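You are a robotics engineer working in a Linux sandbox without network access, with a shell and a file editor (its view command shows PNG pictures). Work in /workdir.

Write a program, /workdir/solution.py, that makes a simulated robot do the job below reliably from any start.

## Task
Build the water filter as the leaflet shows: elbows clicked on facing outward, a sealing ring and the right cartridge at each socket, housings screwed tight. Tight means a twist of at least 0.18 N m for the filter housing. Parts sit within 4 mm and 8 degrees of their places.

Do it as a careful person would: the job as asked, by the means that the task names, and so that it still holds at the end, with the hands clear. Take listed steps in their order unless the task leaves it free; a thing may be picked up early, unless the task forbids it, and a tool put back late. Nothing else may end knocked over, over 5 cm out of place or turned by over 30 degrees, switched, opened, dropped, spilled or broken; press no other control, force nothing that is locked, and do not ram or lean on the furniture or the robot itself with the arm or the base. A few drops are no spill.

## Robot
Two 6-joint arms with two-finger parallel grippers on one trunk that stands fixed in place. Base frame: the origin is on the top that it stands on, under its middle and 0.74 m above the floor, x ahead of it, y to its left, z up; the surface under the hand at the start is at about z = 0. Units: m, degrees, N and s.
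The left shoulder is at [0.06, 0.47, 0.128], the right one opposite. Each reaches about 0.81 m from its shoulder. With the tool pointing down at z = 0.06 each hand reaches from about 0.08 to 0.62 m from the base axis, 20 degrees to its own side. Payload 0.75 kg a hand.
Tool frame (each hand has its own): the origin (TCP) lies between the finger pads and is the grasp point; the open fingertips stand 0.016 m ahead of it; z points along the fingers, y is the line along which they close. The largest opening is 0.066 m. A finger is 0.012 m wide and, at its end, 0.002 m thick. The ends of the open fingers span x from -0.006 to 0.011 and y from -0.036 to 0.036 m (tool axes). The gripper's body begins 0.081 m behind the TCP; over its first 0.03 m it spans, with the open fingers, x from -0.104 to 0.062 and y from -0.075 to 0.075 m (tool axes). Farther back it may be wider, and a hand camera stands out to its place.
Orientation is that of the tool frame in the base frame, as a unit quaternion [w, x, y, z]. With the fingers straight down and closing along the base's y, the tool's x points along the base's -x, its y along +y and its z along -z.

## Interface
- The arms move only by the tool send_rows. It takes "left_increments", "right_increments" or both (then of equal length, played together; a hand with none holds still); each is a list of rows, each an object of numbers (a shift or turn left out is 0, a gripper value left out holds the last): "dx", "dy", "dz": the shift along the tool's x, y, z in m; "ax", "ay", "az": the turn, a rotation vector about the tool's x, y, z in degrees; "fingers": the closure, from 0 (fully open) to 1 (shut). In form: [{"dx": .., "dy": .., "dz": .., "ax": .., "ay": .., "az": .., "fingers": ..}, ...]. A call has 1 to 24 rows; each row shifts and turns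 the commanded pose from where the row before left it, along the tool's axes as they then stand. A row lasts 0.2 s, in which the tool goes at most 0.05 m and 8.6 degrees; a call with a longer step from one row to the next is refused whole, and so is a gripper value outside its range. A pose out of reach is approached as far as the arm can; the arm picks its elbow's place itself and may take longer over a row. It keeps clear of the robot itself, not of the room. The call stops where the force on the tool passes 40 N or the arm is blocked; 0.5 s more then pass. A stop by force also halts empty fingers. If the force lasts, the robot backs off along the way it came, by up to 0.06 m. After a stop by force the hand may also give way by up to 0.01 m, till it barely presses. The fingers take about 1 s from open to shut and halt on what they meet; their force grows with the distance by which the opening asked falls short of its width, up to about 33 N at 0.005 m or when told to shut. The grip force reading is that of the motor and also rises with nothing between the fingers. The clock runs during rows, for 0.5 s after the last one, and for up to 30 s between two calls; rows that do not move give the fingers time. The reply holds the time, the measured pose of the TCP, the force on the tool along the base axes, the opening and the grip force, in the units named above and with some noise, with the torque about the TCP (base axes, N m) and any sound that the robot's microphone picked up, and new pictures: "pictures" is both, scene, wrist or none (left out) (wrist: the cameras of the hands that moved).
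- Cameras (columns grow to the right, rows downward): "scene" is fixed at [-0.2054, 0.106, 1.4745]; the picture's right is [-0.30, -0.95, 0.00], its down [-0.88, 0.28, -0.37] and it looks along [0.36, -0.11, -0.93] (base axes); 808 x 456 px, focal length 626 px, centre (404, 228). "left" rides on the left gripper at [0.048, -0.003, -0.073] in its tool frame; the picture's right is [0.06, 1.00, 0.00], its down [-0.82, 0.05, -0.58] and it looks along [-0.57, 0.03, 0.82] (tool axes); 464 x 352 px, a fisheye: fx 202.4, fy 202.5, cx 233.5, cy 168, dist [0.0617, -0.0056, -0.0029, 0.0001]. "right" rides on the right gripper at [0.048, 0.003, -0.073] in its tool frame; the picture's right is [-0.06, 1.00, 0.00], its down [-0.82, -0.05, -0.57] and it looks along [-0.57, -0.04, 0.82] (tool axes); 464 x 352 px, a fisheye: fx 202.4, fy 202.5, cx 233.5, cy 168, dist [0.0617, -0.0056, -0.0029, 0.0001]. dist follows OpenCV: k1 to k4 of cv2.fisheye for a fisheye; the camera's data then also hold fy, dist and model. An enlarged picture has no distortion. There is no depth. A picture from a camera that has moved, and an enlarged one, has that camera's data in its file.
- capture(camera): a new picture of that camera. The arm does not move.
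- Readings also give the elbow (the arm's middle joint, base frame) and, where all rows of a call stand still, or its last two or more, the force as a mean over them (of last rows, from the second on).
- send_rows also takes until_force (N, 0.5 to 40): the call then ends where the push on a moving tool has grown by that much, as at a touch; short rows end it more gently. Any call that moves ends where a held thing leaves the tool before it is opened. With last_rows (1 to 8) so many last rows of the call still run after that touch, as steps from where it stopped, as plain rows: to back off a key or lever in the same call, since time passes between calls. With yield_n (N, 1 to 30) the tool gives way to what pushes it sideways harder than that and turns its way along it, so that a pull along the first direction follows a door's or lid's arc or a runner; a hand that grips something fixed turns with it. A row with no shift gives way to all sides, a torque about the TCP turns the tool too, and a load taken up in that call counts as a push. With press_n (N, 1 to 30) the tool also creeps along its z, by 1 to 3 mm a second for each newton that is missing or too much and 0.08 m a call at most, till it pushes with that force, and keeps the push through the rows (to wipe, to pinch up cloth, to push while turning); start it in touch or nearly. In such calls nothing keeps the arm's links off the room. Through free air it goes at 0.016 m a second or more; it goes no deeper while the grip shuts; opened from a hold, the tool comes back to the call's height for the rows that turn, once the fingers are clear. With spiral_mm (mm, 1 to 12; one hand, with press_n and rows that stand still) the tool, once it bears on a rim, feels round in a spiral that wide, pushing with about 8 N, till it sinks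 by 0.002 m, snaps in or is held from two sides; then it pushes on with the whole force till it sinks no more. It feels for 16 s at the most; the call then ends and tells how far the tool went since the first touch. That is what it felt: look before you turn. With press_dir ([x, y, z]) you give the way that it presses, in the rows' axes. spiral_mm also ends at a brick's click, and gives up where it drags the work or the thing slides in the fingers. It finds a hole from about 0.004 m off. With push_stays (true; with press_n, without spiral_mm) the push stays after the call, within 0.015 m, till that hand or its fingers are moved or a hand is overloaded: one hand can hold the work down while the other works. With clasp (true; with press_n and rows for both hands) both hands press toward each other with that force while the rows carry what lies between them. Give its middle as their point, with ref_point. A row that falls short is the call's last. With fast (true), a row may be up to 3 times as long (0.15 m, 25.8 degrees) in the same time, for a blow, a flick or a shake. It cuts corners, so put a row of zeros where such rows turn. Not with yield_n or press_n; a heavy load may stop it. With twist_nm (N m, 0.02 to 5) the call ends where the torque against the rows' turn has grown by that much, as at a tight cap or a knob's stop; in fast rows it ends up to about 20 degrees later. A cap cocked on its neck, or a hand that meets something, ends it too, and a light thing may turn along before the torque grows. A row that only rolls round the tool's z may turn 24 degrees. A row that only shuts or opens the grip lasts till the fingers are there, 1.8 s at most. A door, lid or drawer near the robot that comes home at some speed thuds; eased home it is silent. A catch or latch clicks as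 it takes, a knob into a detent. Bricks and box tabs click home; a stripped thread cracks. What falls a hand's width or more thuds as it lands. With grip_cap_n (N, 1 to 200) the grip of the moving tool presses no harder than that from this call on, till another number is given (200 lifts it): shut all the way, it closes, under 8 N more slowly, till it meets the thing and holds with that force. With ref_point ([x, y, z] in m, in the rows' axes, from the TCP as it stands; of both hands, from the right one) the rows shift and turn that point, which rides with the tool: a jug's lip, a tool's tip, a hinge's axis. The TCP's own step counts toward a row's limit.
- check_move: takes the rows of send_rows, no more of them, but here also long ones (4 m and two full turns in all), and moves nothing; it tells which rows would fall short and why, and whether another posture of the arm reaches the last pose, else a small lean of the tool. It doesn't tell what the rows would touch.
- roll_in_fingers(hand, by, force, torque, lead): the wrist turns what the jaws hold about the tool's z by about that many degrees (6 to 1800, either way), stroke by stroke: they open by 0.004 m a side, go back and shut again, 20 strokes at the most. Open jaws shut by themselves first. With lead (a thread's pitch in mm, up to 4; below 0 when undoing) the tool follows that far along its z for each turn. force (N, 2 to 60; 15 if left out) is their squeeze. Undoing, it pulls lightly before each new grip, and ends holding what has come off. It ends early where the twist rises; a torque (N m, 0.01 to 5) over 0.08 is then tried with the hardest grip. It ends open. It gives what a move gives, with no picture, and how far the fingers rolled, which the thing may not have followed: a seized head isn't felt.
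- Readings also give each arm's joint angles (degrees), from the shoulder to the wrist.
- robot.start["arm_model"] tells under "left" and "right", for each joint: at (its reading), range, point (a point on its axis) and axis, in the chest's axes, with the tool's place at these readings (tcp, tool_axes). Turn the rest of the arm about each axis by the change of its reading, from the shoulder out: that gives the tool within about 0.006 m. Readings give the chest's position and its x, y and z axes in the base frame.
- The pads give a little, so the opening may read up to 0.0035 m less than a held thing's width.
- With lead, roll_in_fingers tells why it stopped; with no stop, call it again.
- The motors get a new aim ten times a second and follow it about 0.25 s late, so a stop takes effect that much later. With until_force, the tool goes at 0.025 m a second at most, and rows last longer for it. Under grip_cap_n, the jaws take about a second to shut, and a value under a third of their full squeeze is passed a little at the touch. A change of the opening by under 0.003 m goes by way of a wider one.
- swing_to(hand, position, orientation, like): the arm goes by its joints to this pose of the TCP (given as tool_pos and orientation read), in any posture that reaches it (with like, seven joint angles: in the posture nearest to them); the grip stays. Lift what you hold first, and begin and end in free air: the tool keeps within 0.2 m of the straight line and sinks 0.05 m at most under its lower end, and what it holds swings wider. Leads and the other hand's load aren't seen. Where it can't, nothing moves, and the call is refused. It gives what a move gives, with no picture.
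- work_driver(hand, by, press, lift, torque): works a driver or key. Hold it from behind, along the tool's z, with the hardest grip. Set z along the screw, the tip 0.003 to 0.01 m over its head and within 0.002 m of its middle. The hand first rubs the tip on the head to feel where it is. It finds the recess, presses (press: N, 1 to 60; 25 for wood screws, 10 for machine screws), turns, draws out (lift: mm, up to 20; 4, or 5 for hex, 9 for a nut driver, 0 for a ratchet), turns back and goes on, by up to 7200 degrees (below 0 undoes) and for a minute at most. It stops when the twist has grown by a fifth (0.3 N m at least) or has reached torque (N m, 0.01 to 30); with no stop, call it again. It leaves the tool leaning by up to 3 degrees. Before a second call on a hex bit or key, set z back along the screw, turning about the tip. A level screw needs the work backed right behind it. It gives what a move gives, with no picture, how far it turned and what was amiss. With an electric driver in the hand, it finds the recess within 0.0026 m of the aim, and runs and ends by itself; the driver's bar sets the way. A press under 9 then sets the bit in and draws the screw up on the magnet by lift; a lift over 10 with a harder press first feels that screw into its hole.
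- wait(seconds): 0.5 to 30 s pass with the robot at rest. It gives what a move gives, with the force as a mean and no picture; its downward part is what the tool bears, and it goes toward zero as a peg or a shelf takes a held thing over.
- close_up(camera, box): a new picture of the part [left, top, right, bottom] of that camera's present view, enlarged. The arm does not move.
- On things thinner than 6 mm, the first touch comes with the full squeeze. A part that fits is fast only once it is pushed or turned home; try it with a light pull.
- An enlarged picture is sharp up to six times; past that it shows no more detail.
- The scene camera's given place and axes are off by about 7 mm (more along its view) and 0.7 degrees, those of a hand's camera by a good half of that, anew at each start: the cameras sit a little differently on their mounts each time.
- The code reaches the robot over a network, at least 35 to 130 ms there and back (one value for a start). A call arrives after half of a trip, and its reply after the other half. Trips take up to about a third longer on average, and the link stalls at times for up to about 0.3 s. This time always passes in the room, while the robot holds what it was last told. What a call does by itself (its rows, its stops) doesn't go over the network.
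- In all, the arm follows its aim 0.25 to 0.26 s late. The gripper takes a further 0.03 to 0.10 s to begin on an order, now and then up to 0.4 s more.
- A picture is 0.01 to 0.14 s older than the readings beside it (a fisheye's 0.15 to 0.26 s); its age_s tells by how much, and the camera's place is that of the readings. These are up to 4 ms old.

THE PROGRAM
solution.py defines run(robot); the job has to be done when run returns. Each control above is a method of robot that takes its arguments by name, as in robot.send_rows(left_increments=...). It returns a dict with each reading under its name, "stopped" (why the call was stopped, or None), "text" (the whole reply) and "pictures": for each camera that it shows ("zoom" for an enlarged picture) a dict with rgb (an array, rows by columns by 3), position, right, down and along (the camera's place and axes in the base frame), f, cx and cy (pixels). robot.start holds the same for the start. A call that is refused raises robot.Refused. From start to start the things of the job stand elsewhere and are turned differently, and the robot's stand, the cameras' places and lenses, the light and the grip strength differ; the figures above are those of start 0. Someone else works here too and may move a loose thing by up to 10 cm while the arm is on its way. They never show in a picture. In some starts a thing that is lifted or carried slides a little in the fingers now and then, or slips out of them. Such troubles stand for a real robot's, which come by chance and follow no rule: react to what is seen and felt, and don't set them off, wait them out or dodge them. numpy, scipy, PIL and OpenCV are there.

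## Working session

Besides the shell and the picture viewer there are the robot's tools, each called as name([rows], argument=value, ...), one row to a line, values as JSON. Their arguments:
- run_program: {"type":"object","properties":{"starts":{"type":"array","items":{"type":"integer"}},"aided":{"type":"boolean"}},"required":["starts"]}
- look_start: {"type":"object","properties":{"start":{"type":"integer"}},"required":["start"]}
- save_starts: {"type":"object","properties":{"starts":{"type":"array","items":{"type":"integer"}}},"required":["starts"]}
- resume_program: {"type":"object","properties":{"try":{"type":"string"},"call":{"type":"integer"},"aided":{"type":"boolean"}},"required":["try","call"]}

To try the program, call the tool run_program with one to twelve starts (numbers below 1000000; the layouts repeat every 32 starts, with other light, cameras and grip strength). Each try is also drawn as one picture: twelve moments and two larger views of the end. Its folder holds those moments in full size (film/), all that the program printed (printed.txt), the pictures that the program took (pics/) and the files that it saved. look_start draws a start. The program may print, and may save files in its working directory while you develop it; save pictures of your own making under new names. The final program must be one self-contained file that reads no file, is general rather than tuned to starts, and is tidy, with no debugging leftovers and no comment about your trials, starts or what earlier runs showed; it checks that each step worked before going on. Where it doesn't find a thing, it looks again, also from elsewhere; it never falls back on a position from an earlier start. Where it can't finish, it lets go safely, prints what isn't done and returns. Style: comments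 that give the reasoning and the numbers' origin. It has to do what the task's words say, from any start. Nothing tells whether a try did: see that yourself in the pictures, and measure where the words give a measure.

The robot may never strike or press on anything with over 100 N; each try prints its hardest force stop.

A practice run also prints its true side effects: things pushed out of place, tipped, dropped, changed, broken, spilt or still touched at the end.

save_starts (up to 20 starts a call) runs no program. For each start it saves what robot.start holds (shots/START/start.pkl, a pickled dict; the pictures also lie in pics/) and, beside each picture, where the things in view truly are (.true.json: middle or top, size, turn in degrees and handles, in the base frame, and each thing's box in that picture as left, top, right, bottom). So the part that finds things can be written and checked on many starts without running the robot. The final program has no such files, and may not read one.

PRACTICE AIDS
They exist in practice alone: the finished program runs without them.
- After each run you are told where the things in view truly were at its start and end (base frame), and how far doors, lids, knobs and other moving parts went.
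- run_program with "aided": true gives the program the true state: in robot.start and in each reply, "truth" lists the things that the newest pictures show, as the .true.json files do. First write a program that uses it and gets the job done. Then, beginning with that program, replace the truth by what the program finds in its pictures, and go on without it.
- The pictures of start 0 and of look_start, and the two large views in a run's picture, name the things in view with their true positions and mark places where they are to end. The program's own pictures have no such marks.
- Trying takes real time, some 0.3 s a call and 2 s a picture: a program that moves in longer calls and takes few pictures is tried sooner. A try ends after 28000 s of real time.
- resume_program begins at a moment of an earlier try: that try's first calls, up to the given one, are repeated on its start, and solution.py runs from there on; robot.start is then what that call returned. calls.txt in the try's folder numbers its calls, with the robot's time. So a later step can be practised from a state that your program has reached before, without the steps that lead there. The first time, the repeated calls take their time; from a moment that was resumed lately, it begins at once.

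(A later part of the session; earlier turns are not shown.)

```bash
cd /workdir; cat src/80_handle.py; cat src/40_arm.py
```

```text
# ---------------------------------------------------------------------------
# Looking closely at parts, picking them up and putting them down.
# ---------------------------------------------------------------------------


class Handling:
    def __init__(self, bench):
        self.bench, self.planner = bench, Planner(bench)
        # The tool pose of the latest taking or putting.
        self.aim = np.eye(4)

    # -- Looking.

    def close_view(self, arm, part, T, margin):
        return arm.look_closely(apply(T, part.skin()), margin).behind(self.bench.screens([part]))

    def see(self, arm, part, shift, leeway=0.0):
        """Fits a resting part anew, within about shift of where it was; whether it is there."""
        view = self.close_view(arm, part, part.pose, 0.006 + 2 * shift)
        loose = spread_about(part.pose, spread((shift, shift, 0.003), (2, 2, 4)), pose(part.middle))
        found = fit_near(view, part.outline, part.pose, part.unspun(loose))
        if found.support > part.seen:
            part.pose = found.pose
        return found.support > part.seen - leeway

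    def see_held(self, arm):
        """Fits the held part's pose in the hand; whether it was found."""
        part, tool, load = arm.holding, arm.tool, arm.load
        # The fingers fix it across their faces, but it may slide along them, swing, and roll between them.
        slips = [tool @ pose(axes=ry(swing)) @ arm.in_hand for swing in (0, -15, 15, -30, 30, -50, 50)]
        slips += [load @ pose(slide * Z) for slide in (-0.012, 0.012)]
        # If the wider search finds it where it was, a poorer fit will do.
        for margin, starts, leeway in ((0.01, slips[:1], 0), (0.04, slips, 0.15)):
            view, fits = self.close_view(arm, part, load, margin), []
            for T in starts:
                loose = spread_about(T, spread((0.004, 0.001, 0.004), (1.5, 6, 2)), tool) + spread(0, (0, 0, 8))
                fits.append(fit_near(view, part.outline, T, part.unspun(loose)))
            # A pose that would hide much of the outline fits all too easily.
            for each in fits:
                each.support = min(each.support, each.count / max(0.7 * fits[0].visible, 1))
            found = max(fits, key=lambda each: each.support)
            if found.support > part.seen - leeway * is_near(found.pose, load, 0.003, 5):
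                arm.in_hand = inv(tool) @ found.pose
                return True
        return False

    def lookouts(self, part):
        """Takes a hand to one side of a part after another, each unlike those before, and yields its arm."""
        bench, seen_from = self.bench, []
        for arm in sorted(bench.arms, key=lambda arm: np.linalg.norm(part.middle - arm.shoulder)):
            near = 0.13 + 0.6 * part.height
            poses = bench.viewpoints(arm, part.middle, (near, near + 0.05, near + 0.11), (-15, 0, 15, 30, 45),
                                     range(-90, 91, 30), (0, 90, -90))
            eyes = (poses @ arm.nominal_mount)[:, :3, 3] - part.middle
            lines = part.middle + np.linspace(0.1, 1, 30)[:, None, None] * eyes
            open_view = np.min([block.distance(lines).min(0) for block in bench.screens([part])], 0) > 0.005
            merit = np.where(open_view, -2 * np.linalg.norm(eyes, axis=1), -np.inf)
            while np.isfinite(merit).any():
                k = np.argmax(merit + np.min([np.linalg.norm(unit(eyes) - side, axis=1) for side in seen_from] or [0], 0))
                merit[k] = -np.inf
                bench.rest(bench.other(arm))
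                if bench.visit(arm, poses[k]):
                    seen_from.append(unit(eyes[k]))
                    yield arm

    def inspect(self, part):
        """Settles which way round a part lies, where the wide pictures leave that in doubt."""
        if not part.is_in_doubt:
            return
        views = [self.close_view(arm, part, part.pose, 0.022) for arm in itertools.islice(self.lookouts(part), 3)]
        if not views:
            raise Trouble(f"the {part.name} cannot be looked at")
        found = orientation(views, part)
        if found.support < part.seen:
            raise Trouble(f"the {part.name} is not where it was")
        part.pose = shifted(found.pose, part.middle - apply(found.pose, part.centroid))

    def check_surroundings(self, arm, target, tool):
        """From well back, sees exactly where a part and the tall things round it stand."""
        bench = self.bench
        bench.rest(bench.other(arm))
        poses = np.array([backed(tool, back) for back in (0.16, 0.13, 0.1)])
        poses = poses[bench.space(arm).clearance_at(poses) > 0.01]
        if not len(poses) or not bench.visit(arm, poses[0]):
            return
        view = bench.look_by_landmark(arm, target.middle)
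        for part, _ in bench.placed():
            may_topple = part.height > 0.05 and np.linalg.norm(part.middle - target.middle) < 0.25
            if part.seat is None and (part is target or may_topple):
                T = part.grounded()
                loose = spread_about(T, spread((0.004, 0.004, 0.0005), (0.5, 0.5, 2)), pose(part.middle))
                found = fit_near(view.behind(bench.screens([part])), part.outline, T, part.unspun(loose))
                if found.visible > 0.6 * len(part.outline(apply(inv(T), view.eye)).arrays()[0]):
                    if found.support < 0.7 * part.least_support:
                        raise Trouble(f"the {part.name} has been moved")
                    if found.support > 0.75:
                        part.pose = found.pose

    def choose_move(self, part, seat):
        """The next move toward the seat, as planned after a look from where the hand will come."""
        move = self.planner.plan(part, seat)
        if move.arm is not None:
            before = part.pose = part.grounded()
            self.check_surroundings(move.arm, part, move.rest @ move.grip)
            if gap(before, part.pose)[0] > 0.001:
                move = self.planner.plan(part, seat)
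        if move.arm is None:
            raise Trouble(f"no way was found to bring the {part.name} to its place")
        return move

    # -- Taking and leaving.

    def move_in(self, arm, tool):
        """Goes straight to a pose close to things, and does not push on if something is in the way."""
        # Heights are known to a few millimetres only, so the fingertips may meet the table that much sooner.
        above = shifted(tool, 0.004 * Z)
        is_stopped = arm.glide(above, 0.05) or gap(arm.tool, above)[0] > 0.012
        if not is_stopped:
            arm.settle(tool)
        if is_stopped or gap(arm.tool, tool)[0] > 0.007:
            raise Trouble(f"the {arm.side} hand met something")

    def lower(self, arm, goal, height, step):
        """Takes the held part to a height over its goal in steps, each of which corrects the last.

        Tells whether it got there rather than coming to bear on something."""
        above = arm.load[2, 3] - goal[2, 3]
        for _ in range(int(abs(above - height) / step) + 5):
            level = max(height, above - step)
            arm.glide(shifted(goal, level * Z) @ inv(arm.in_hand), 0.04)
            above = arm.load[2, 3] - goal[2, 3]
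            if abs(above - height) < 0.0015 or (above - level > step / 4 and arm.bears):
                break
        return above < height + 0.004

    def reach(self, arm, part, grip_pose):
        """Brings the open fingers round a part, looking at it twice on the way in."""
        bench = self.bench
        bench.rest(bench.other(arm))
        arm.set_opening(part.opening)
        self.aim = part.pose @ grip_pose
        bench.travel(arm, backed(self.aim, STAND_OFF))
        arm.retreat = arm.tool
        # The second look only has to show that it is still there.
        for shift, leeway, back in ((0.005, 0, 0.025), (0.002, 0.15, 0)):
            if not self.see(arm, part, shift, leeway):
                raise Trouble(f"the {part.name} is not where it was")
            self.move_in(arm, backed(part.pose @ grip_pose, back))

    def squeeze(self, arm, part, grip_pose):
        arm.set_opening(0)
        # The pads give by up to 3.5 mm, and a housing's tube is as much thinner than its collar.
        if not -0.009 < arm.width - np.ptp(part.gripped(grip_pose) @ grip_pose[:3, 1]) < 0.004:
            raise Trouble(f"the fingers closed to {arm.width:.3f} m on the {part.name}")

    def pick(self, part, move):
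        """Takes a part up; whether it is fit to be carried. One that has slid in the fingers is put back."""
        arm, part.pose = move.arm, move.rest
        self.reach(arm, part, move.grip)
        tool = arm.tool
        self.squeeze(arm, part, move.grip)
        in_hand = inv(tool) @ part.pose
        # Closing draws the part to the middle between the fingers.
        across = apply(in_hand, part.gripped(move.grip))[:, 1]
        in_hand = shifted(in_hand, -Y * (across.min() + across.max()) / 2)
        arm.holding, arm.in_hand, arm.retreat = part, in_hand, shifted(tool, move.lift * Z)
        arm.glide(arm.retreat, 0.06)
        if not self.see_held(arm):
            arm.glide(tool, 0.04)
            self.let_go(arm)
            raise Trouble(f"the {part.name} was not seen in the hand")
        arm.retreat = None
        # A sound grip is within 3 mm of where the pictures put it.
        has_slid = gap(inv(in_hand), inv(arm.in_hand))[0] > 0.007
        if has_slid:
            self.set_down(arm, [part.pose])
        return not has_slid

    def withdraw(self, arm, opening):
        """Opens the fingers and draws them straight back."""
        arm.set_opening(opening)
        start, arm.retreat = arm.tool, None
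        for back in (0.02, STAND_OFF):
            arm.glide(backed(start, back), 0.06)

    def let_go(self, arm):
        part = arm.holding
        part.pose = arm.load
        arm.holding = None
        self.withdraw(arm, part.opening)

    def set_down(self, arm, stages):
        """Stands or lays the held part on the table, in whichever of these poses suits the hand best."""
        part = arm.holding
        for height in (LIFT, 0.015):
            goal = self.planner.best_pose(arm, stages, LIFT)
            self.aim = goal @ inv(arm.in_hand)
            self.bench.travel(arm, shifted(self.aim, height * Z))
            self.see_held(arm)
            stages = [goal]
        arm.retreat = arm.tool
        self.lower(arm, goal, part.drop + 0.002, 0.004)
        arm.press(2, 6)
        self.let_go(arm)
        part.pose = shifted(goal, (part.pose - goal)[:3, 3] * [1, 1, 0])
        if not self.see(arm, part, 0.005):
            raise Trouble(f"the {part.name} did not stay as it was set down")

    def make_room(self, part):
        """Stands those loose parts elsewhere that keep the hand from this one."""
        for _ in range(4):
            blocker = self.planner.blocker(part)
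            if blocker is None:
                return
            self.inspect(blocker)
            move = self.choose_move(blocker, None)
            if self.pick(blocker, move):
                self.set_down(move.arm, [move.stage])

    def lay_down(self, arm):
        """The last resort: lowers the held part as it hangs until it touches, over a free spot if it gets to one."""
        part = arm.holding
        for spot in self.planner.free_spots(part, part.height / 2 + 0.035, 6):
            if self.bench.visit(arm, shifted(arm.tool, spot + 0.12 * Z - apply(arm.load, part.centroid))):
                break
        lowest = apply(arm.load, part.skin())[:, 2].min()
        arm.glide(shifted(arm.tool, -lowest * Z), 0.04, until_force=6)
        self.let_go(arm)

    def free_hand(self, arm):
        """After a mishap: draws the hand back, and puts down what it holds."""
        if arm.holding is None:
            arm.set_opening(OPEN if arm.retreat is None else arm.width + 0.014)
        if arm.retreat is not None:
            retreat, arm.retreat = arm.retreat, None
            arm.glide(retreat, 0.05)
        if arm.holding is not None:
            with contextlib.suppress(Trouble):
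                self.set_down(arm, self.planner.stages(arm.holding, False) + self.planner.stages(arm.holding, True))
        if arm.holding is not None:
            self.lay_down(arm)
        arm.set_opening(OPEN)
# ---------------------------------------------------------------------------
# The arms: kinematics, the error of their readings, and moving them.
# ---------------------------------------------------------------------------

SIDES = ("left", "right")
# Link sizes and joint ranges are those of robot.start["arm_model"]. The six moving
# joints are counted the same way in both arms: the left arm reads three of them negated.
UPPER_ARM, FOREARM, HAND = np.array([0.06, 0.0, 0.3]), 0.3, 0.2
JOINT_SIGNS = {"left": np.array([-1, 1, 1, -1, 1, -1]), "right": np.ones(6)}
JOINT_AXES = (2, 1, 1, 2, 1, 2)
# Kept inside the ranges by what the readings may be off, and clear of the two
# singular postures: the straight elbow (11 degrees) and the straight wrist (0).
LOWEST = np.array([-120.0, -80, 23, -140, 14, -168])
HIGHEST = np.array([120.0, 66, 165, 140, 121, 168])
# A joint sticks until its aim is ahead of it by these degrees, and these more for each N m
# that it bears: nine tenths of what small steps to and fro measure, so as not to overshoot.
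STICTION, STICTION_BY_LOAD = np.array([0.16, 0.22, 0.28, 0.14, 0.21, 0.12]), np.array([0, 0.08, 0, 0, 0, 0])


class Trouble(Exception):
    """A step did not work out."""


class NoWay(Trouble):
    """An arm did not get where it was sent."""


def spins(axis, degrees):
    c, s = np.cos(np.radians(degrees)), np.sin(np.radians(degrees))
    R = np.zeros(np.shape(degrees) + (3, 3))
    i, j = (axis + 1) % 3, (axis + 2) % 3
    R[..., axis, axis], R[..., i, i], R[..., j, j], R[..., j, i], R[..., i, j] = 1, c, c, s, -s
    return R


def links(q, shoulder):
    """Elbow, wrist, tool pose and joint axes for joint angles (..., 6)."""
    R, frames = np.eye(3), []
    for k, axis in enumerate(JOINT_AXES):
        R = R @ spins(axis, q[..., k])
        frames.append(R)
    elbow = shoulder + frames[1] @ UPPER_ARM
    wrist = elbow + FOREARM * frames[2][..., 2]
    tool = np.zeros(q.shape[:-1] + (4, 4))
    tool[..., :3, :3], tool[..., :3, 3], tool[..., 3, 3] = R, wrist + HAND * R[..., 2], 1
    return elbow, wrist, tool, np.stack([F[..., axis] for F, axis in zip(frames, JOINT_AXES)], -2)


def joints_for(tool, shoulder):
    """Joint angles, elbow up and wrist bent down, for tool poses (..., 4, 4)."""
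    R = tool[..., :3, :3]
    wrist = tool[..., :3, 3] - HAND * R[..., 2] - shoulder
    out = np.hypot(wrist[..., 0], wrist[..., 1])
    upper, crank = np.linalg.norm(UPPER_ARM), math.atan2(UPPER_ARM[0], UPPER_ARM[2])
    bend = np.arccos(np.clip((out ** 2 + wrist[..., 2] ** 2 - upper ** 2 - FOREARM ** 2) / (2 * upper * FOREARM), -1, 1))
    lean = np.arctan2(out, wrist[..., 2]) - np.arctan2(FOREARM * np.sin(bend), upper + FOREARM * np.cos(bend))
< truncated lines 299-325 >
...k.reply
        self.shoulder = np.add(start["chest position"], start["arm_model"][side]["point"][1])
        self.lens = View(start["pictures"][side])
        self.nominal_mount = inv(self.read_pose) @ self.lens.read_pose
        self.calibration = None
        self.heading = np.zeros(6)
        self.holding = self.in_hand = None
        # While the hand is close to things: the free pose to which it can go straight back.
        self.retreat = None

    def frozen(self):
        """The arm as it reads now. Its poses still gain from what the calibration learns later."""
        arm = copy.copy(self)
        arm.link = copy.copy(self.link)
        return arm

    @property
    def error(self):
        return self.calibration.state[self.calibration.span[self.side]]

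    def reading(self, name):
        return np.array(self.link.reply[f"{self.side}_{name}"])

    @property
    def read_pose(self):
        return quaternion_pose(self.reading("tool_pos"), self.reading("orientation"))

    @property
    def read_joints(self):
        return np.delete(self.reading("joint angles"), 2) * JOINT_SIGNS[self.side]

    @property
    def width(self):
        return float(self.reading("grip_width"))

    @property
    def bears(self):
        """Whether the hand or its load rests on something. In free air the upward force reads under 4 N."""
        return self.reading("contact_force")[2] > 6

    @property
    def load(self):
        """The held part's pose."""
        return self.tool @ self.in_hand

    def weight_on(self, q):
        """The torque of gravity on each joint. Rough masses do, since the sag's size is fitted."""
        elbow, wrist, tool, axes = links(q, self.shoulder)
        masses = ((0.8, 1, (self.shoulder + elbow) / 2), (0.7, 2, (elbow + wrist) / 2),
                  (0.8, 5, apply(tool, [-0.01, 0, -0.11])))
        pivots = np.array([self.shoulder, self.shoulder, elbow, wrist, wrist, wrist])
        return sum((np.arange(6) <= last) * (np.cross(at - pivots, -9.81 * mass * Z) * axes).sum(1)
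                   for mass, last, at in masses)

    def joint_error(self, q, error):
        return error[self.OFFSET] + error[self.SAG] * self.weight_on(q)

    def tool_under(self, error):
        q = self.read_joints
        read, true = links(np.array([q, q + self.joint_error(q, error)]), self.shoulder)[2]
        return shifted(true @ inv(read) @ self.read_pose, error[self.SHIFT])

    def mount_under(self, error):
        return nudge(self.nominal_mount, error[self.MOUNT])

    @property
    def tool(self):
        return self.tool_under(self.error)

    @property
    def camera(self):
        return self.tool @ self.mount_under(self.error)

    @property
    def origin(self):
        return self.shoulder + self.error[self.SHIFT]

    def joints_for(self, tool):
        return joints_for(np.asarray(tool), self.origin)

    @property
    def joints(self):
        """The true joint angles now."""
        q = self.read_joints
        q = q + self.joint_error(q, self.error)
        finer = self.joints_for(self.tool)
        return finer if np.abs(finer - q).max() < 3 else q

    def send(self, rows, **options):
        reply = self.link.call("send_rows", **{f"{self.side}_increments": rows}, **options)
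        if reply["stopped"]:
            # A stop sets the aim to where the arm is, so that no joint is led any more.
            self.heading = np.zeros(6)
        # No part is as thin as this between the fingers.
        if self.holding is not None and self.width < 0.008:
            lost, self.holding = self.holding, None
            raise Trouble(f"the {lost.name} has slipped out of the fingers")
        return reply

    def rows_along(self, path, boldness):
        """Rows that take the tool through these joint angles, leading each joint by a share of its stiction."""
        aims, turned_at = [], self.joints
        for q in [turned_at, *path]:
            moves = np.abs(q - turned_at) > 0.08
            self.heading = np.where(moves, np.sign(q - turned_at), self.heading)
            turned_at = np.where(moves, q, turned_at)
            lead = boldness * self.heading * (STICTION + STICTION_BY_LOAD * np.abs(self.weight_on(q)))
            aims.append(q + lead - self.joint_error(q, self.error))
        tools, rows = links(np.array(aims), self.shoulder)[2], []
        for a, b in zip(tools, tools[1:]):
            step = difference(a, b)
            parts = int(max(np.linalg.norm(step[:3]) / 0.049, np.linalg.norm(step[3:]) / 0.148)) + 1
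            for k in range(parts):
                shift = Rotation.from_rotvec(-step[3:] * k / parts).apply(step[:3]) / parts
                values = np.r_[shift, np.degrees(step[3:]) / parts]
                rows.append(dict(zip(("dx", "dy", "dz", "ax", "ay", "az"), values.tolist())))
        return rows

    def paced(self, corners, speed):
        """Joint angles, one set for each row, along straight joint paths with a gentle start and end."""
        corners = np.vstack([self.joints, corners])
        fine = np.vstack([corners[:1]] + [np.linspace(a, b, 2 + int(np.abs(b - a).max()))[1:]
                                          for a, b in zip(corners, corners[1:])])
        tools = links(fine, self.origin)[2]
        way = np.linalg.norm(np.diff(tools[:, :3, 3], axis=0), axis=1)
        swing = np.linalg.norm(np.diff(tools[:, :3, :3], axis=0), axis=(1, 2)) / math.sqrt(2)
        # A row lasts 0.2 s. A turn counts as the way of a point 0.3 m out, so that at
        # the top speed of 0.2 m/s it stays under the 8.6 degrees that a row may have.
        cost = np.r_[0, np.cumsum(np.maximum(way, 0.3 * swing) / (0.2 * speed) + 1e-9)]
        n = int(cost[-1] + min(2, 3 * cost[-1])) + 1
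        pace = np.minimum(1, np.minimum(np.arange(1, n + 1), np.arange(n, 0, -1)) / 3)
        at = np.cumsum(pace) / pace.sum() * cost[-1]
        return np.array([np.interp(at, cost, column) for column in fine.T]).T

    def follow(self, corners, speed=0.2, boldness=1.0, **options):
        """Moves through the joint angles; tells why the robot stopped short, if it did."""
        rows = self.rows_along(self.paced(corners, speed), boldness) + [{}]
        for first in range(0, len(rows), 24):
            stopped = self.send(rows[first:first + 24], **options)["stopped"]
            if stopped:
                return stopped
        return None

    def line_to(self, tool):
        """Joint angles along the straight line to a tool pose."""
        start = self.tool
        step = difference(start, tool)
        n = 1 + int(max(np.linalg.norm(step[:3]) / 0.005, np.linalg.norm(step[3:]) / 0.05))
        path = np.vstack([self.joints, self.joints_for([nudge(start, step * k / n) for k in range(1, n + 1)])])
        path = np.unwrap(path, period=360, axis=0)
        if np.abs(np.diff(path, axis=0)).max() > 25:
            raise NoWay("the arm cannot go straight there")
        return path[1:]

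    def glide(self, tool, speed=0.1, **options):
        return self.follow(self.line_to(tool), speed, **options)

    def settle(self, tool, point=(0, 0, 0), across=0.0012, tries=5):
        """Corrects until a point of the tool is where it would be in that pose, or just above what it bears on."""
        boldness, last_miss = 1.0, np.zeros(3)
        for _ in range(tries):
            miss = apply(self.tool, point) - apply(tool, point)
            # Where the last correction left more than half of the miss on the other side, the lead was too much.
            if miss @ last_miss < -0.5 * last_miss @ last_miss:
                boldness *= 0.6
            last_miss = miss
            if self.bears and miss[2] > -0.001:
                tool = shifted(tool, (miss[2] + 0.001) * Z)
            elif np.hypot(*miss[:2]) < across and abs(miss[2]) < 0.0015 and gap(self.tool, tool)[1] < 1:
                return
            self.glide(tool, boldness=boldness)

    def press(self, newtons, rows, **options):
        """Pushes straight down for so many rows."""
        down = -self.read_pose[2, :3]
        return self.send([{}] * rows, press_n=newtons, press_dir=down.tolist(), **options)

    def set_opening(self, width, force=200):
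        self.send([{"fingers": float(np.clip(1 - width / OPEN, 0, 1))}, {}], grip_cap_n=force)

    def view(self, picture):
        return self.masked(View(picture, self.camera))

    def masked(self, view):
        return view.without([apply(self.tool, solid) for solid in gripper_solids(self.width)], int(view.focal[0] / 80))

    def picture(self):
        return self.link.ask("capture", camera=self.side)["pictures"][self.side]

    def look(self):
        return self.view(self.picture())

    def look_closely(self, points, margin):
        """An enlarged picture that takes in the points and a margin (m) round them."""
        wide = self.lens.at(self.camera)
        pixels = np.clip(wide.pixels(points), 0, wide.size)
        border = margin * wide.focal[0] / np.linalg.norm(points - wide.eye, axis=1).min()
        low = np.clip(pixels.min(0) - border, 0, wide.size - 24)
        high = np.clip(pixels.max(0) + border, low + 24, wide.size)
        reply = self.link.ask("close_up", camera=self.side, box=np.r_[low, high].astype(int).tolist())
        return self.view(reply["pictures"]["zoom"])


class Link:
    """The robot and its newest readings."""

    def __init__(self, robot):
        self.robot, self.reply, self.sounds = robot, robot.start, []

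    def ask(self, name, **arguments):
        try:
            return getattr(self.robot, name)(**arguments)
        except self.robot.Refused as refusal:
            raise Trouble(f"the robot refused {name}: {refusal}") from refusal

    def call(self, name, **arguments):
        reply = self.ask(name, **arguments)
        self.reply = {**self.reply, **reply}
        self.sounds += [word for line in re.findall("heard:.*", reply["text"]) for word in re.findall(r"\w+", line)[1:]]
        return reply


class Landmark:
    """A big thing that stands flat on the table. Its x, y and heading belong to the calibration's state."""

    def __init__(self, calibration, first, outline):
        self.calibration, self.span, self.outline = calibration, slice(first, first + 3), outline
        self.found = False

    def pose_under(self, state):
        x, y, yaw = state[self.span]
        return pose((x, y, 0), rz(yaw))

    @property
    def pose(self):
        return self.pose_under(self.calibration.state)

    def loosen(self, shift, degrees):
        self.calibration.covariance[self.span, self.span] += np.diag([shift, shift, degrees]) ** 2

    def guess(self, T, shift, degrees):
        """Forgets where it was."""
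        self.calibration.state[self.span] = T[0, 3], T[1, 3], heading(T[:3, 0])
        self.calibration.covariance[self.span] = self.calibration.covariance[:, self.span] = 0
        self.loosen(shift, degrees)


class Calibration:
    """A Kalman filter for the errors of both arms and the places of the base and the two boards."""

    # What the error model leaves over, at the tool.
    UNEXPLAINED = spread(0.0008, 0.25)
    # Fewer points of a landmark's outline than this might be any straight edge.
    LEAST_POINTS = 50

    def __init__(self, arms):
        n = len(Arm.ERROR_SPREAD)
        self.state = np.zeros(9 + 2 * n)
        self.covariance = np.diag(np.r_[np.ones(9), Arm.ERROR_SPREAD, Arm.ERROR_SPREAD] ** 2)
        self.base = Landmark(self, 0, base_outline)
        self.boards = [Landmark(self, first, board_outline) for first in (3, 6)]
        self.span = {arm.side: slice(9 + k * n, 9 + (k + 1) * n) for k, arm in enumerate(arms)}
        for arm in arms:
            arm.calibration = self

    def slopes(self, predict):
        here = predict(self.state)
        return np.array([difference(here, predict(self.state + step)) for step in 1e-4 * np.eye(len(self.state))]).T / 1e-4

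    def learn(self, predict, seen, noise):
        """Takes in one pose that a camera saw; refuses it if it lies over five deviations off."""
        slopes, miss = self.slopes(predict), difference(predict(self.state), seen)
        weight = np.linalg.inv(slopes @ self.covariance @ slopes.T + noise)
        if miss @ weight @ miss > 45:
            return False
        gain = self.covariance @ slopes.T @ weight
        self.state = self.state + gain @ miss
        self.covariance = self.covariance - gain @ slopes @ self.covariance
        self.covariance = (self.covariance + self.covariance.T) / 2
        return True

    def in_camera(self, arm, landmark):
        """The landmark's pose in the arm's camera, as a function of the state."""
        cameras = {}

        def predict(state):
            error = state[self.span[arm.side]]
            if error.tobytes() not in cameras:
                cameras[error.tobytes()] = inv(arm.tool_under(error) @ arm.mount_under(error))
            return cameras[error.tobytes()] @ landmark.pose_under(state)
        return predict

    def sight(self, arm, view, landmark):
        """The landmark's pose as this view shows it, or None. The filter learns from it."""
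        predict, expected = self.in_camera(arm, landmark), landmark.pose
        slopes, unexplained = self.slopes(predict), spread_about(expected, self.UNEXPLAINED, arm.tool)
        covariance = slopes @ self.covariance @ slopes.T + unexplained
        loose = 4 * covariance + spread(0.002, 0.5)
        for start in (expected, None):
            start = search(view, landmark.outline, expected, loose) if start is None else start
            found = fit([view], landmark.outline, start, 4 * loose, expected)
            if found.support > 0.8 and found.count > self.LEAST_POINTS:
                local = fit([view], landmark.outline, found.pose, covariance, expected, reaches=(2, 2))
                if self.learn(predict, inv(view.pose) @ found.pose, np.linalg.inv(found.information + np.eye(6)) + unexplained):
                    # The same pose relative to the camera, whose own pose has just been corrected.
                    return arm.camera @ inv(view.pose) @ local.pose
        return None

    def learn_mount(self, arm, picture):
        """Finds the camera's place on the hand from the open, empty fingers in its picture."""
        def tool_in_camera(state):
            return inv(arm.mount_under(state[self.span[arm.side]]))

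        view, outline = View(picture, arm.camera), fingers_outline(arm.width)
        # Only the step from the nearly black fingers counts, not steps among lighter things.
        view.log = np.minimum(view.log, np.float32(math.log(120)))
        loose = spread_about(arm.tool, spread(0.004, 0.4), view.pose)
        found = fit([view], outline, search(view, outline, arm.tool, loose), 4 * loose, arm.tool)
        if found.support < 0.9:
            return False
        noise = np.linalg.inv(found.information + np.eye(6)) + spread(0.0002, 0.1)
        return self.learn(tool_in_camera, inv(view.pose) @ found.pose, noise)
```

```bash
cd /workdir; cd dev; cat tr.sh seg.sh lg.sh; ./tr.sh 040 170 14
```

```text
#!/bin/bash
# troubles of all runs with this prefix
for r in /workdir/runs/$1_*; do echo "== $(basename $r): $(tail -1 $r/printed.txt)"; grep ">>" $r/spy.txt | grep -E "TROUBLE|BUG|False|END|Error|missing \['" | grep -v " board " | cut -c4-${2:-130} | head -${3:-14}; grep -c "stopped.*force on the tool passed\|blocked" $r/spy.txt;  grep -o "^#[0-9]* .*heard: [a-z, ]*" $r/spy.txt | sed -E 's/^(#[0-9]+) .*heard: /\1 /' | tr '\n' ' '; echo; done
#!/bin/bash
# seg.sh run first last [width]
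awk -v a=$2 -v b=$3 '{n=($1==">>")?$2:substr($1,2)} n+0>=a && n+0<=b' /workdir/runs/$1/spy.txt | grep -v "close_up\|capture" | sed -E "s/send_rows //; s/_increments//; s/'//g" | cut -c1-${4:-170}
#!/bin/bash
# brief log of a run
grep ">>" /workdir/runs/$1/spy.txt | grep -E "STEP|PLAN|TROUBLE|SURVEY|BUG|False|None|END|stroke|orientation|inspect|Error" | grep -v " board " | cut -c4-${2:-170}
== 040_start35: The filter is built.
126 TROUBLE (soft) swivel -26.227011221785197
155 see False sup 0.07 n11 [0. 0. 0.]mm [0. 0. 0.]deg
155 TROUBLE the green elbow is not where it was
219 TROUBLE the right arm finds no free path
221 TROUBLE the right arm finds no free path
221 TROUBLE (soft) lay down
221 TROUBLE the right arm cannot reach there
364 TROUBLE (soft) swivel 11.080940623985448
964 see False sup 0.60 n89 [0. 0. 0.]mm [0. 0. 0.]deg
964 TROUBLE the filter housing is not where it was
1090 END t=1934.5 real=2166 cpu=276
0
#114 snap #137 pop #352 snap #374 pop 
== 040_start38: The filter is built.
877 END t=1475.2 real=1720 cpu=163
0
#118 snap  #161 snap 
== 040_start50: The filter is built.
869 TROUBLE (soft) swivel 12
893 TROUBLE (soft) swivel -10.950166943765819
914 TROUBLE (soft) swivel -30
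941 TROUBLE (soft) swivel 25.216372883815925
964 END t=1495.3 real=1734 cpu=160
0
#120 snap  #169 snap #880 pop #925 pop 
== 040_start54: The filter is built.
823 END t=1322.9 real=1588 cpu=160
0
#112 snap #154 snap 
== 040_start55: The filter is built.
35 TROUBLE the right arm cannot reach there
140 TROUBLE the blue elbow did not click
984 END t=1694.5 real=1926 cpu=201
0
#232 snap #277 snap  
== 040_start56: The filter is built.
399 TROUBLE (soft) put back
874 END t=1475.0 real=1651 cpu=151
0
#117 snap #159 snap 
== 040_start57: The filter is built.
122 TROUBLE (soft) swivel -24.493286473177914
184 TROUBLE (soft) swivel 10.087089348694388
856 END t=1402.0 real=1661 cpu=159
0
#110 snap #133 pop #173 snap #196 pop 
== 040_start60: The filter is built.
37 TROUBLE the right arm cannot reach there
416 TROUBLE (soft) put back
673 TROUBLE (soft) put back
1011 END t=1706.0 real=1878 cpu=176
0
#119 snap #170 snap  
== 040_start61: The filter is built.
968 END t=1543.6 real=1747 cpu=170
0
#154 snap #203 snap 
== 040_start62: The filter is built.
861 END t=1473.8 real=1664 cpu=177
0
#120 snap #167 snap 
== 040_start63: The filter is built.
82 TROUBLE the blue elbow is not where it was
888 TROUBLE (soft) swivel 12
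912 TROUBLE (soft) swivel -11.867707548001947
928 TROUBLE (soft) swivel -30
928 TROUBLE no hand can turn the green elbow
975 END t=1610.0 real=1823 cpu=206
0
#156 snap #200 snap #923 pop 
== 040_start76: The filter is built.
848 END t=1382.3 real=1615 cpu=164
0
#114 snap #159 snap 
```

```bash
cd /workdir/dev; ./seg.sh 040_start57 95 140 210; echo; ./seg.sh 040_start55 108 142 230
```

```text
#95 t=197.3 {right: 7} [0.3275, -0.2296, 0.0781] F[0.6, 0.8, -1.4] M[0.06, -0.06, 0.03] w=0.0178 
>> 96 held True sup 0.97 n108 tool-in-part [-0.6 -0.6  1.9] [ 0.1 -2.5 -1. ] w 0.0178 
>> 96 SABOTAGE
#97 t=202.2 {right: 16} [0.1718, -0.1446, 0.1456] F[1.9, 1.5, 0.5] M[0.04, 0.05, -0.01] w=0.0178 
>> 98 base sup 1.00 n146 [-1.3  2.   0.7]mm [0.2 0.  0.1]deg local [-0.7  1.3  0.7]mm [0.2 0.  0.1]deg
>> 99 held True sup 0.90 n100 tool-in-part [ 0.  -0.1  0.1] [-0.2 -0.2  0.5] w 0.0178 
#100 t=204.2 {right: 5} [0.1719, -0.1444, 0.0846] F[-0.4, -0.2, 1.3] M[-0.07, 0.05, 0.03] w=0.0178 
>> 101 held True sup 0.86 n96 tool-in-part [-0.  0. -0.] [-0.2 -0.   0. ] w 0.0178 
>> 102 base sup 0.84 n84 [-0.3  2.1  0.9]mm [ 0.2 -0.   0.1]deg local [-0.2  1.3  0.9]mm [ 0.2 -0.   0.1]deg
#103 t=206.3 {right: 4} [0.1768, -0.1427, 0.0808] F[-0.2, 1.0, 1.9] M[-0.06, 0.02, 0.01] w=0.0178 
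>> 103 lower 21 (1) [ 2.7 -0.  20.8]mm [ 0.1 -0.3  0.3]deg F [-0.2  1.   1.9]
>> 104 base sup 0.81 n82 [-0.3  1.3  0.5]mm [ 0.1 -0.   0.2]deg local [-0.2  0.9  0.5]mm [ 0.1 -0.   0.1]deg
>> 105 held True sup 0.88 n98 tool-in-part [-0.  -0.   0.1] [0. 0. 0.] w 0.0178 foot [ 2.6 -0.3 20.5]mm [ 0.1 -0.3  0.3]deg
#106 t=208.3 {right: 2} [0.1737, -0.1424, 0.0768] F[-0.3, 1.1, 1.6] M[-0.08, 0.03, 0.01] w=0.0178 
#107 t=209.5 {right: 3} [0.174, -0.1427, 0.0739] F[-0.2, -0.2, 1.9] M[-0.06, -0.01, 0.07] w=0.0178 
#108 t=210.7 {right: 3} [0.1755, -0.1429, 0.07] F[0.5, -0.8, 0.4] M[-0.05, 0.02, -0.02] w=0.0178 
>> 108 lower 9 (2) [ 1.  -0.4 10.2]mm [-0.2 -0.2 -0.1]deg F [ 0.5 -0.8  0.4]
>> 109 held True sup 0.98 n107 tool-in-part [-0.1  0.   0.1] [ 0.6 -0.2 -0.2] w 0.0178 foot [ 0.7 -0.5 10.2]mm [-0.2  0.5 -0.1]deg
#110 t=213.4 {right: 10, press_n: 13} [0.1759, -0.1417, 0.0598] F[-3.1, -11.5, 19.4] M[-0.35, 0.09, 0.06] w=0.0178 heard: snap
#111 t=214.8 {right: 2, grip_cap_n: 200} [0.1756, -0.1421, 0.0545] F[-1.3, -0.2, 1.3] M[-0.11, 0.05, -0.04] w=0.0436 
#112 t=216.4 {right: 5} [0.171, -0.1488, 0.0715] F[-0.2, 0.6, -1.7] M[0.02, 0.0, -0.03] w=0.0436 
#113 t=218.4 {right: 7} [0.1659, -0.1617, 0.1043] F[0.7, 0.9, -2.0] M[0.1, -0.01, -0.01] w=0.0436 
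>> 114 base sup 0.86 n172 [-0.3  0.9  0.7]mm [ 0.1 -0.   0.1]deg local [-0.3  0.6  0.7]mm [ 0.1 -0.   0.1]deg
>> 115 SPOUT blue elbow -24.6 sup 0.93 n145
#116 t=223.1 {right: 16} [0.1841, -0.1518, 0.1209] F[-1.7, -3.2, 0.2] M[0.09, -0.07, 0.02] w=0.0436 
>> 117 base sup 0.94 n196 [ 0.9 -0.7  0.3]mm [-0.  -0.1 -0.2]deg local [ 0.6 -0.4  0.3]mm [-0.  -0.1 -0.1]deg
>> 118 SPOUT blue elbow -24.5 sup 0.96 n140
#119 t=229.2 {right: 24} [0.2062, -0.1482, 0.119] F[-2.8, -2.3, 0.0] M[-0.03, -0.08, -0.02] w=0.0436 
#120 t=230.6 {right: 4} [0.212, -0.1465, 0.1223] F[-1.7, -0.2, 0.2] M[-0.01, -0.07, -0.05] w=0.0436 
>> 121 base sup 0.91 n146 [-1.4  0.6  0.6]mm [0.1 0.1 0.1]deg local [-0.9  0.8  0.6]mm [ 0.1  0.1 -0.1]deg
>> 122 SPOUT blue elbow -21.5 sup 0.98 n157
>> 122 TROUBLE (soft) swivel -24.493286473177914
#123 t=232.8 {right: 2, grip_cap_n: 200} [0.2122, -0.1465, 0.1224] F[-2.2, 0.0, 0.8] M[0.04, -0.09, -0.03] w=0.0436 
#124 t=238.3 {right: 24} [0.1691, -0.1534, 0.1136] F[2.4, 2.7, 0.6] M[-0.04, 0.05, 0.04] w=0.0436 
#125 t=240.3 {right: 7} [0.1645, -0.15, 0.1199] F[2.8, 2.8, -0.6] M[-0.04, 0.06, -0.01] w=0.0436 
>> 126 see True sup 0.99 n152 [ 1.  -0.6  0.1]mm [0.6 1.4 2.8]deg
#127 t=242.5 {right: 6} [0.168, -0.1504, 0.0956] F[-0.5, 0.1, 1.5] M[-0.05, -0.01, 0.04] w=0.0436 
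#128 t=243.7 {right: 3} [0.1679, -0.1504, 0.0899] F[-0.9, 1.3, 2.5] M[-0.08, 0.0, 0.03] w=0.0436 
>> 129 see True sup 0.99 n150 [ 0.   0.4 -0.5]mm [ 0.1 -0.   0.7]deg
#130 t=245.6 {right: 6} [0.1684, -0.1512, 0.0695] F[0.3, 1.1, 1.1] M[-0.12, 0.02, 0.01] w=0.0436 
#131 t=246.7 {right: 2} [0.168, -0.1507, 0.0643] F[-1.1, -0.5, 1.2] M[-0.01, 0.02, 0.01] w=0.0436 
#132 t=247.9 {right: 2, grip_cap_n: 200} [0.1681, -0.1505, 0.0633] F[0.3, 1.8, -0.1] M[0.09, -0.11, 0.0] w=0.0328 
#133 t=252.5 {right: 20} [0.1648, -0.1497, 0.0646] F[1.4, 1.8, -2.0] M[-0.05, 0.01, -0.02] w=0.0328 heard: pop
#134 t=253.7 {right: 2, grip_cap_n: 200} [0.1647, -0.1494, 0.0646] F[0.8, 3.9, -0.4] M[-0.11, 0.02, 0.01] w=0.0437 
#135 t=255.3 {right: 5} [0.163, -0.1511, 0.084] F[0.0, -0.1, -1.0] M[0.09, -0.03, -0.02] w=0.0437 
#136 t=257.1 {right: 6} [0.1649, -0.1504, 0.1198] F[-1.1, 0.4, -1.7] M[0.07, -0.07, 0.06] w=0.0437 
>> 137 base sup 1.00 n184 [ 0.5 -0.4  0.6]mm [ 0.1 -0.1 -0.2]deg local [ 0.6 -0.   0.6]mm [ 0.1 -0.1 -0.1]deg
>> 138 SPOUT blue elbow -0.3 sup 0.99 n146
>> 138 STEP green elbow t=257.1 real=414 cpu=54
#139 t=262.1 {right: 16} [0.2716, -0.3867, 0.0926] F[0.2, -0.5, 1.9] M[-0.03, 0.11, 0.02] w=0.0437 

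>> 108 held True sup 0.88 n99 tool-in-part [ 0. -0. -0.] [0.6 0.2 0.4] w 0.018 foot [-0.7  0.9 11.5]mm [ 0.8 -0.3  0.5]deg
#109 t=224.2 {right: 4, press_n: 13, spiral_mm: 3} [0.1646, -0.0458, 0.0712] F[0.4, 5.8, 9.0] M[0.05, -0.03, -0.01] w=0.018 the right tool went since the first touch: [0.002, -0.0016, -0.0002]
>> 110 held True sup 0.90 n103 tool-in-part [-0.5 -0.   0.2] [ 0.5  1.5 -0.2] w 0.018 foot [ 2.2  0.4 12. ]mm [ 2.2 -1.9 -0.3]deg
#111 t=226.0 {right: 5} [0.1642, -0.0515, 0.076] F[-1.8, -4.6, -0.4] M[0.09, -0.08, 0.01] w=0.018 
#112 t=227.6 {right: 5} [0.1624, -0.045, 0.0799] F[0.2, -3.3, 0.0] M[0.05, -0.06, 0.02] w=0.018 
>> 112 lower 21 (2) [-0.9 -0.3 20.5]mm [-0.1  0.1  0.1]deg F [ 0.2 -3.3  0. ]
>> 113 base sup 0.94 n140 [-0.8  0.3  0.6]mm [ 0.  -0.1  0.1]deg local [-0.4  0.2  0.6]mm [ 0.  -0.1  0. ]deg
>> 114 held True sup 0.90 n104 tool-in-part [ 0.1 -0.  -0.4] [ 0.2 -0.2  0.3] w 0.018 foot [-0.8 -0.2 20.1]mm [0.1 0.3 0.3]deg
#115 t=229.4 {right: 2} [0.1645, -0.0433, 0.0784] F[-0.1, 0.5, 1.6] M[-0.11, 0.12, -0.05] w=0.018 
#116 t=230.5 {right: 2} [0.1639, -0.045, 0.0766] F[0.1, 0.4, 0.4] M[0.1, -0.05, 0.02] w=0.018 
#117 t=231.7 {right: 3} [0.1638, -0.0451, 0.0741] F[0.5, 0.9, 2.4] M[-0.12, 0.0, 0.04] w=0.018 
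#118 t=232.9 {right: 3} [0.1643, -0.0444, 0.0714] F[0.7, 1.3, 9.8] M[-0.17, 0.1, 0.0] w=0.018 
#119 t=234.1 {right: 3} [0.1645, -0.0443, 0.0713] F[-0.3, 2.0, 10.7] M[-0.13, 0.05, -0.02] w=0.018 
>> 119 lower 9 (3) [ 0.7  1.  11.5]mm [ 0.5 -0.2 -0.1]deg F [-0.3  2.  10.7]
>> 120 held True sup 0.89 n101 tool-in-part [-0.1  0.1  0.4] [ 0.2  0.1 -0.1] w 0.018 foot [ 0.7  1.  11.9]mm [ 0.7 -0.2 -0.2]deg
#121 t=251.5 {right: 4, press_n: 13, spiral_mm: 3} [0.1653, -0.0432, 0.0711] F[-0.5, 4.2, 9.6] M[-0.13, 0.04, 0.03] w=0.018 the right tool went since the first touch: [0.0005, 0.001, -0.0001]
>> 122 held True sup 0.90 n102 tool-in-part [-0.2  0.   0. ] [ 0.4  0.8 -0.1] w 0.018 foot [ 1.7  2.2 11.7]mm [ 1.  -1.1  0.2]deg
#123 t=253.7 {right: 5} [0.1666, -0.0498, 0.0775] F[0.2, -0.8, -1.9] M[0.11, -0.1, -0.01] w=0.018 
#124 t=255.1 {right: 4} [0.162, -0.0456, 0.0816] F[-0.4, 0.1, -2.5] M[0.0, 0.02, -0.01] w=0.018 
>> 124 lower 21 (2) [-1.2 -1.  22.1]mm [-0.2  0.2  0. ]deg F [-0.4  0.1 -2.5]
>> 125 base sup 0.93 n139 [-0.5  0.4  0.5]mm [ 0.  -0.1  0. ]deg local [-0.2  0.2  0.5]mm [ 0.  -0.1  0. ]deg
>> 126 held True sup 0.88 n100 tool-in-part [ 0.1 -0.  -0.2] [ 0.  -0.1 -0. ] w 0.018 foot [-1.1 -1.  21.8]mm [-0.2  0.3 -0. ]deg
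#127 t=257.1 {right: 3} [0.1642, -0.0419, 0.0748] F[-1.4, -1.0, 1.3] M[0.02, 0.04, 0.02] w=0.018 
#128 t=258.1 {right: 2} [0.1634, -0.0441, 0.0736] F[1.4, 4.5, -0.9] M[0.02, 0.02, 0.0] w=0.018 
#129 t=259.1 {right: 2} [0.1622, -0.0449, 0.0759] F[0.1, 0.9, -2.0] M[0.1, -0.03, -0.02] w=0.018 
#130 t=260.2 {right: 2} [0.1618, -0.0434, 0.0772] F[0.9, 1.3, -0.6] M[-0.11, 0.01, 0.0] w=0.018 
#131 t=261.2 {right: 2} [0.1635, -0.0433, 0.0779] F[1.2, 1.3, -0.8] M[-0.13, 0.03, 0.03] w=0.018 
#132 t=262.2 {right: 2} [0.1641, -0.0427, 0.0778] F[1.3, 4.4, 0.3] M[-0.08, 0.06, -0.01] w=0.018 
#133 t=263.4 {right: 3} [0.1628, -0.0428, 0.0724] F[0.2, -0.1, 1.3] M[0.06, -0.03, -0.02] w=0.018 
#134 t=264.7 {right: 3} [0.1628, -0.043, 0.0714] F[0.6, 0.9, 9.9] M[-0.19, 0.04, -0.01] w=0.018 
>> 134 lower 9 (2) [-0.1  0.6 11.6]mm [-0.1  0.2 -0.1]deg F [0.6 0.9 9.9]
>> 135 held True sup 0.90 n101 tool-in-part [-0.1  0.1  0.2] [-0.   0.1 -0.3] w 0.018 foot [-0.1  0.6 11.9]mm [-0.1  0.  -0.4]deg
#136 t=281.7 {right: 4, press_n: 13, spiral_mm: 3} [0.1624, -0.0418, 0.0707] F[-1.9, -7.0, 11.3] M[-0.07, -0.03, 0.0] w=0.018 the right tool went since the first touch: [-0.0004, 0.0009, -0.0005]
>> 137 held True sup 0.90 n103 tool-in-part [-0.6 -0.1  0.1] [-0.2  0.6 -0.5] w 0.018 foot [-0.8  1.9 11.3]mm [ 0.  -0.7 -1.1]deg
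#138 t=284.4 {right: 10, press_n: 13} [0.1631, -0.0404, 0.0707] F[-1.3, -2.8, 13.8] M[-0.18, 0.02, -0.03] w=0.018 
#139 t=287.1 {right: 10, press_n: 17} [0.1637, -0.0386, 0.0703] F[-1.1, -2.3, 18.7] M[-0.3, -0.01, 0.04] w=0.018 
#140 t=289.7 {right: 10, press_n: 21} [0.1647, -0.036, 0.0697] F[-0.7, -2.4, 23.2] M[-0.38, 0.07, -0.01] w=0.0176 
>> 140 TROUBLE the blue elbow did not click
>> 140 RECOVER
#141 t=290.7 {left: 2, grip_cap_n: 200} [0.2582, 0.4089, 0.3013] F[0.2, 0.2, -0.8] M[0.0, -0.02, 0.01] w=0.0661 
#142 t=291.7 {left: 2, grip_cap_n: 200} [0.2582, 0.4089, 0.3013] F[0.1, 0.1, 0.5] M[0.02, -0.01, 0.0] w=0.0661 
```

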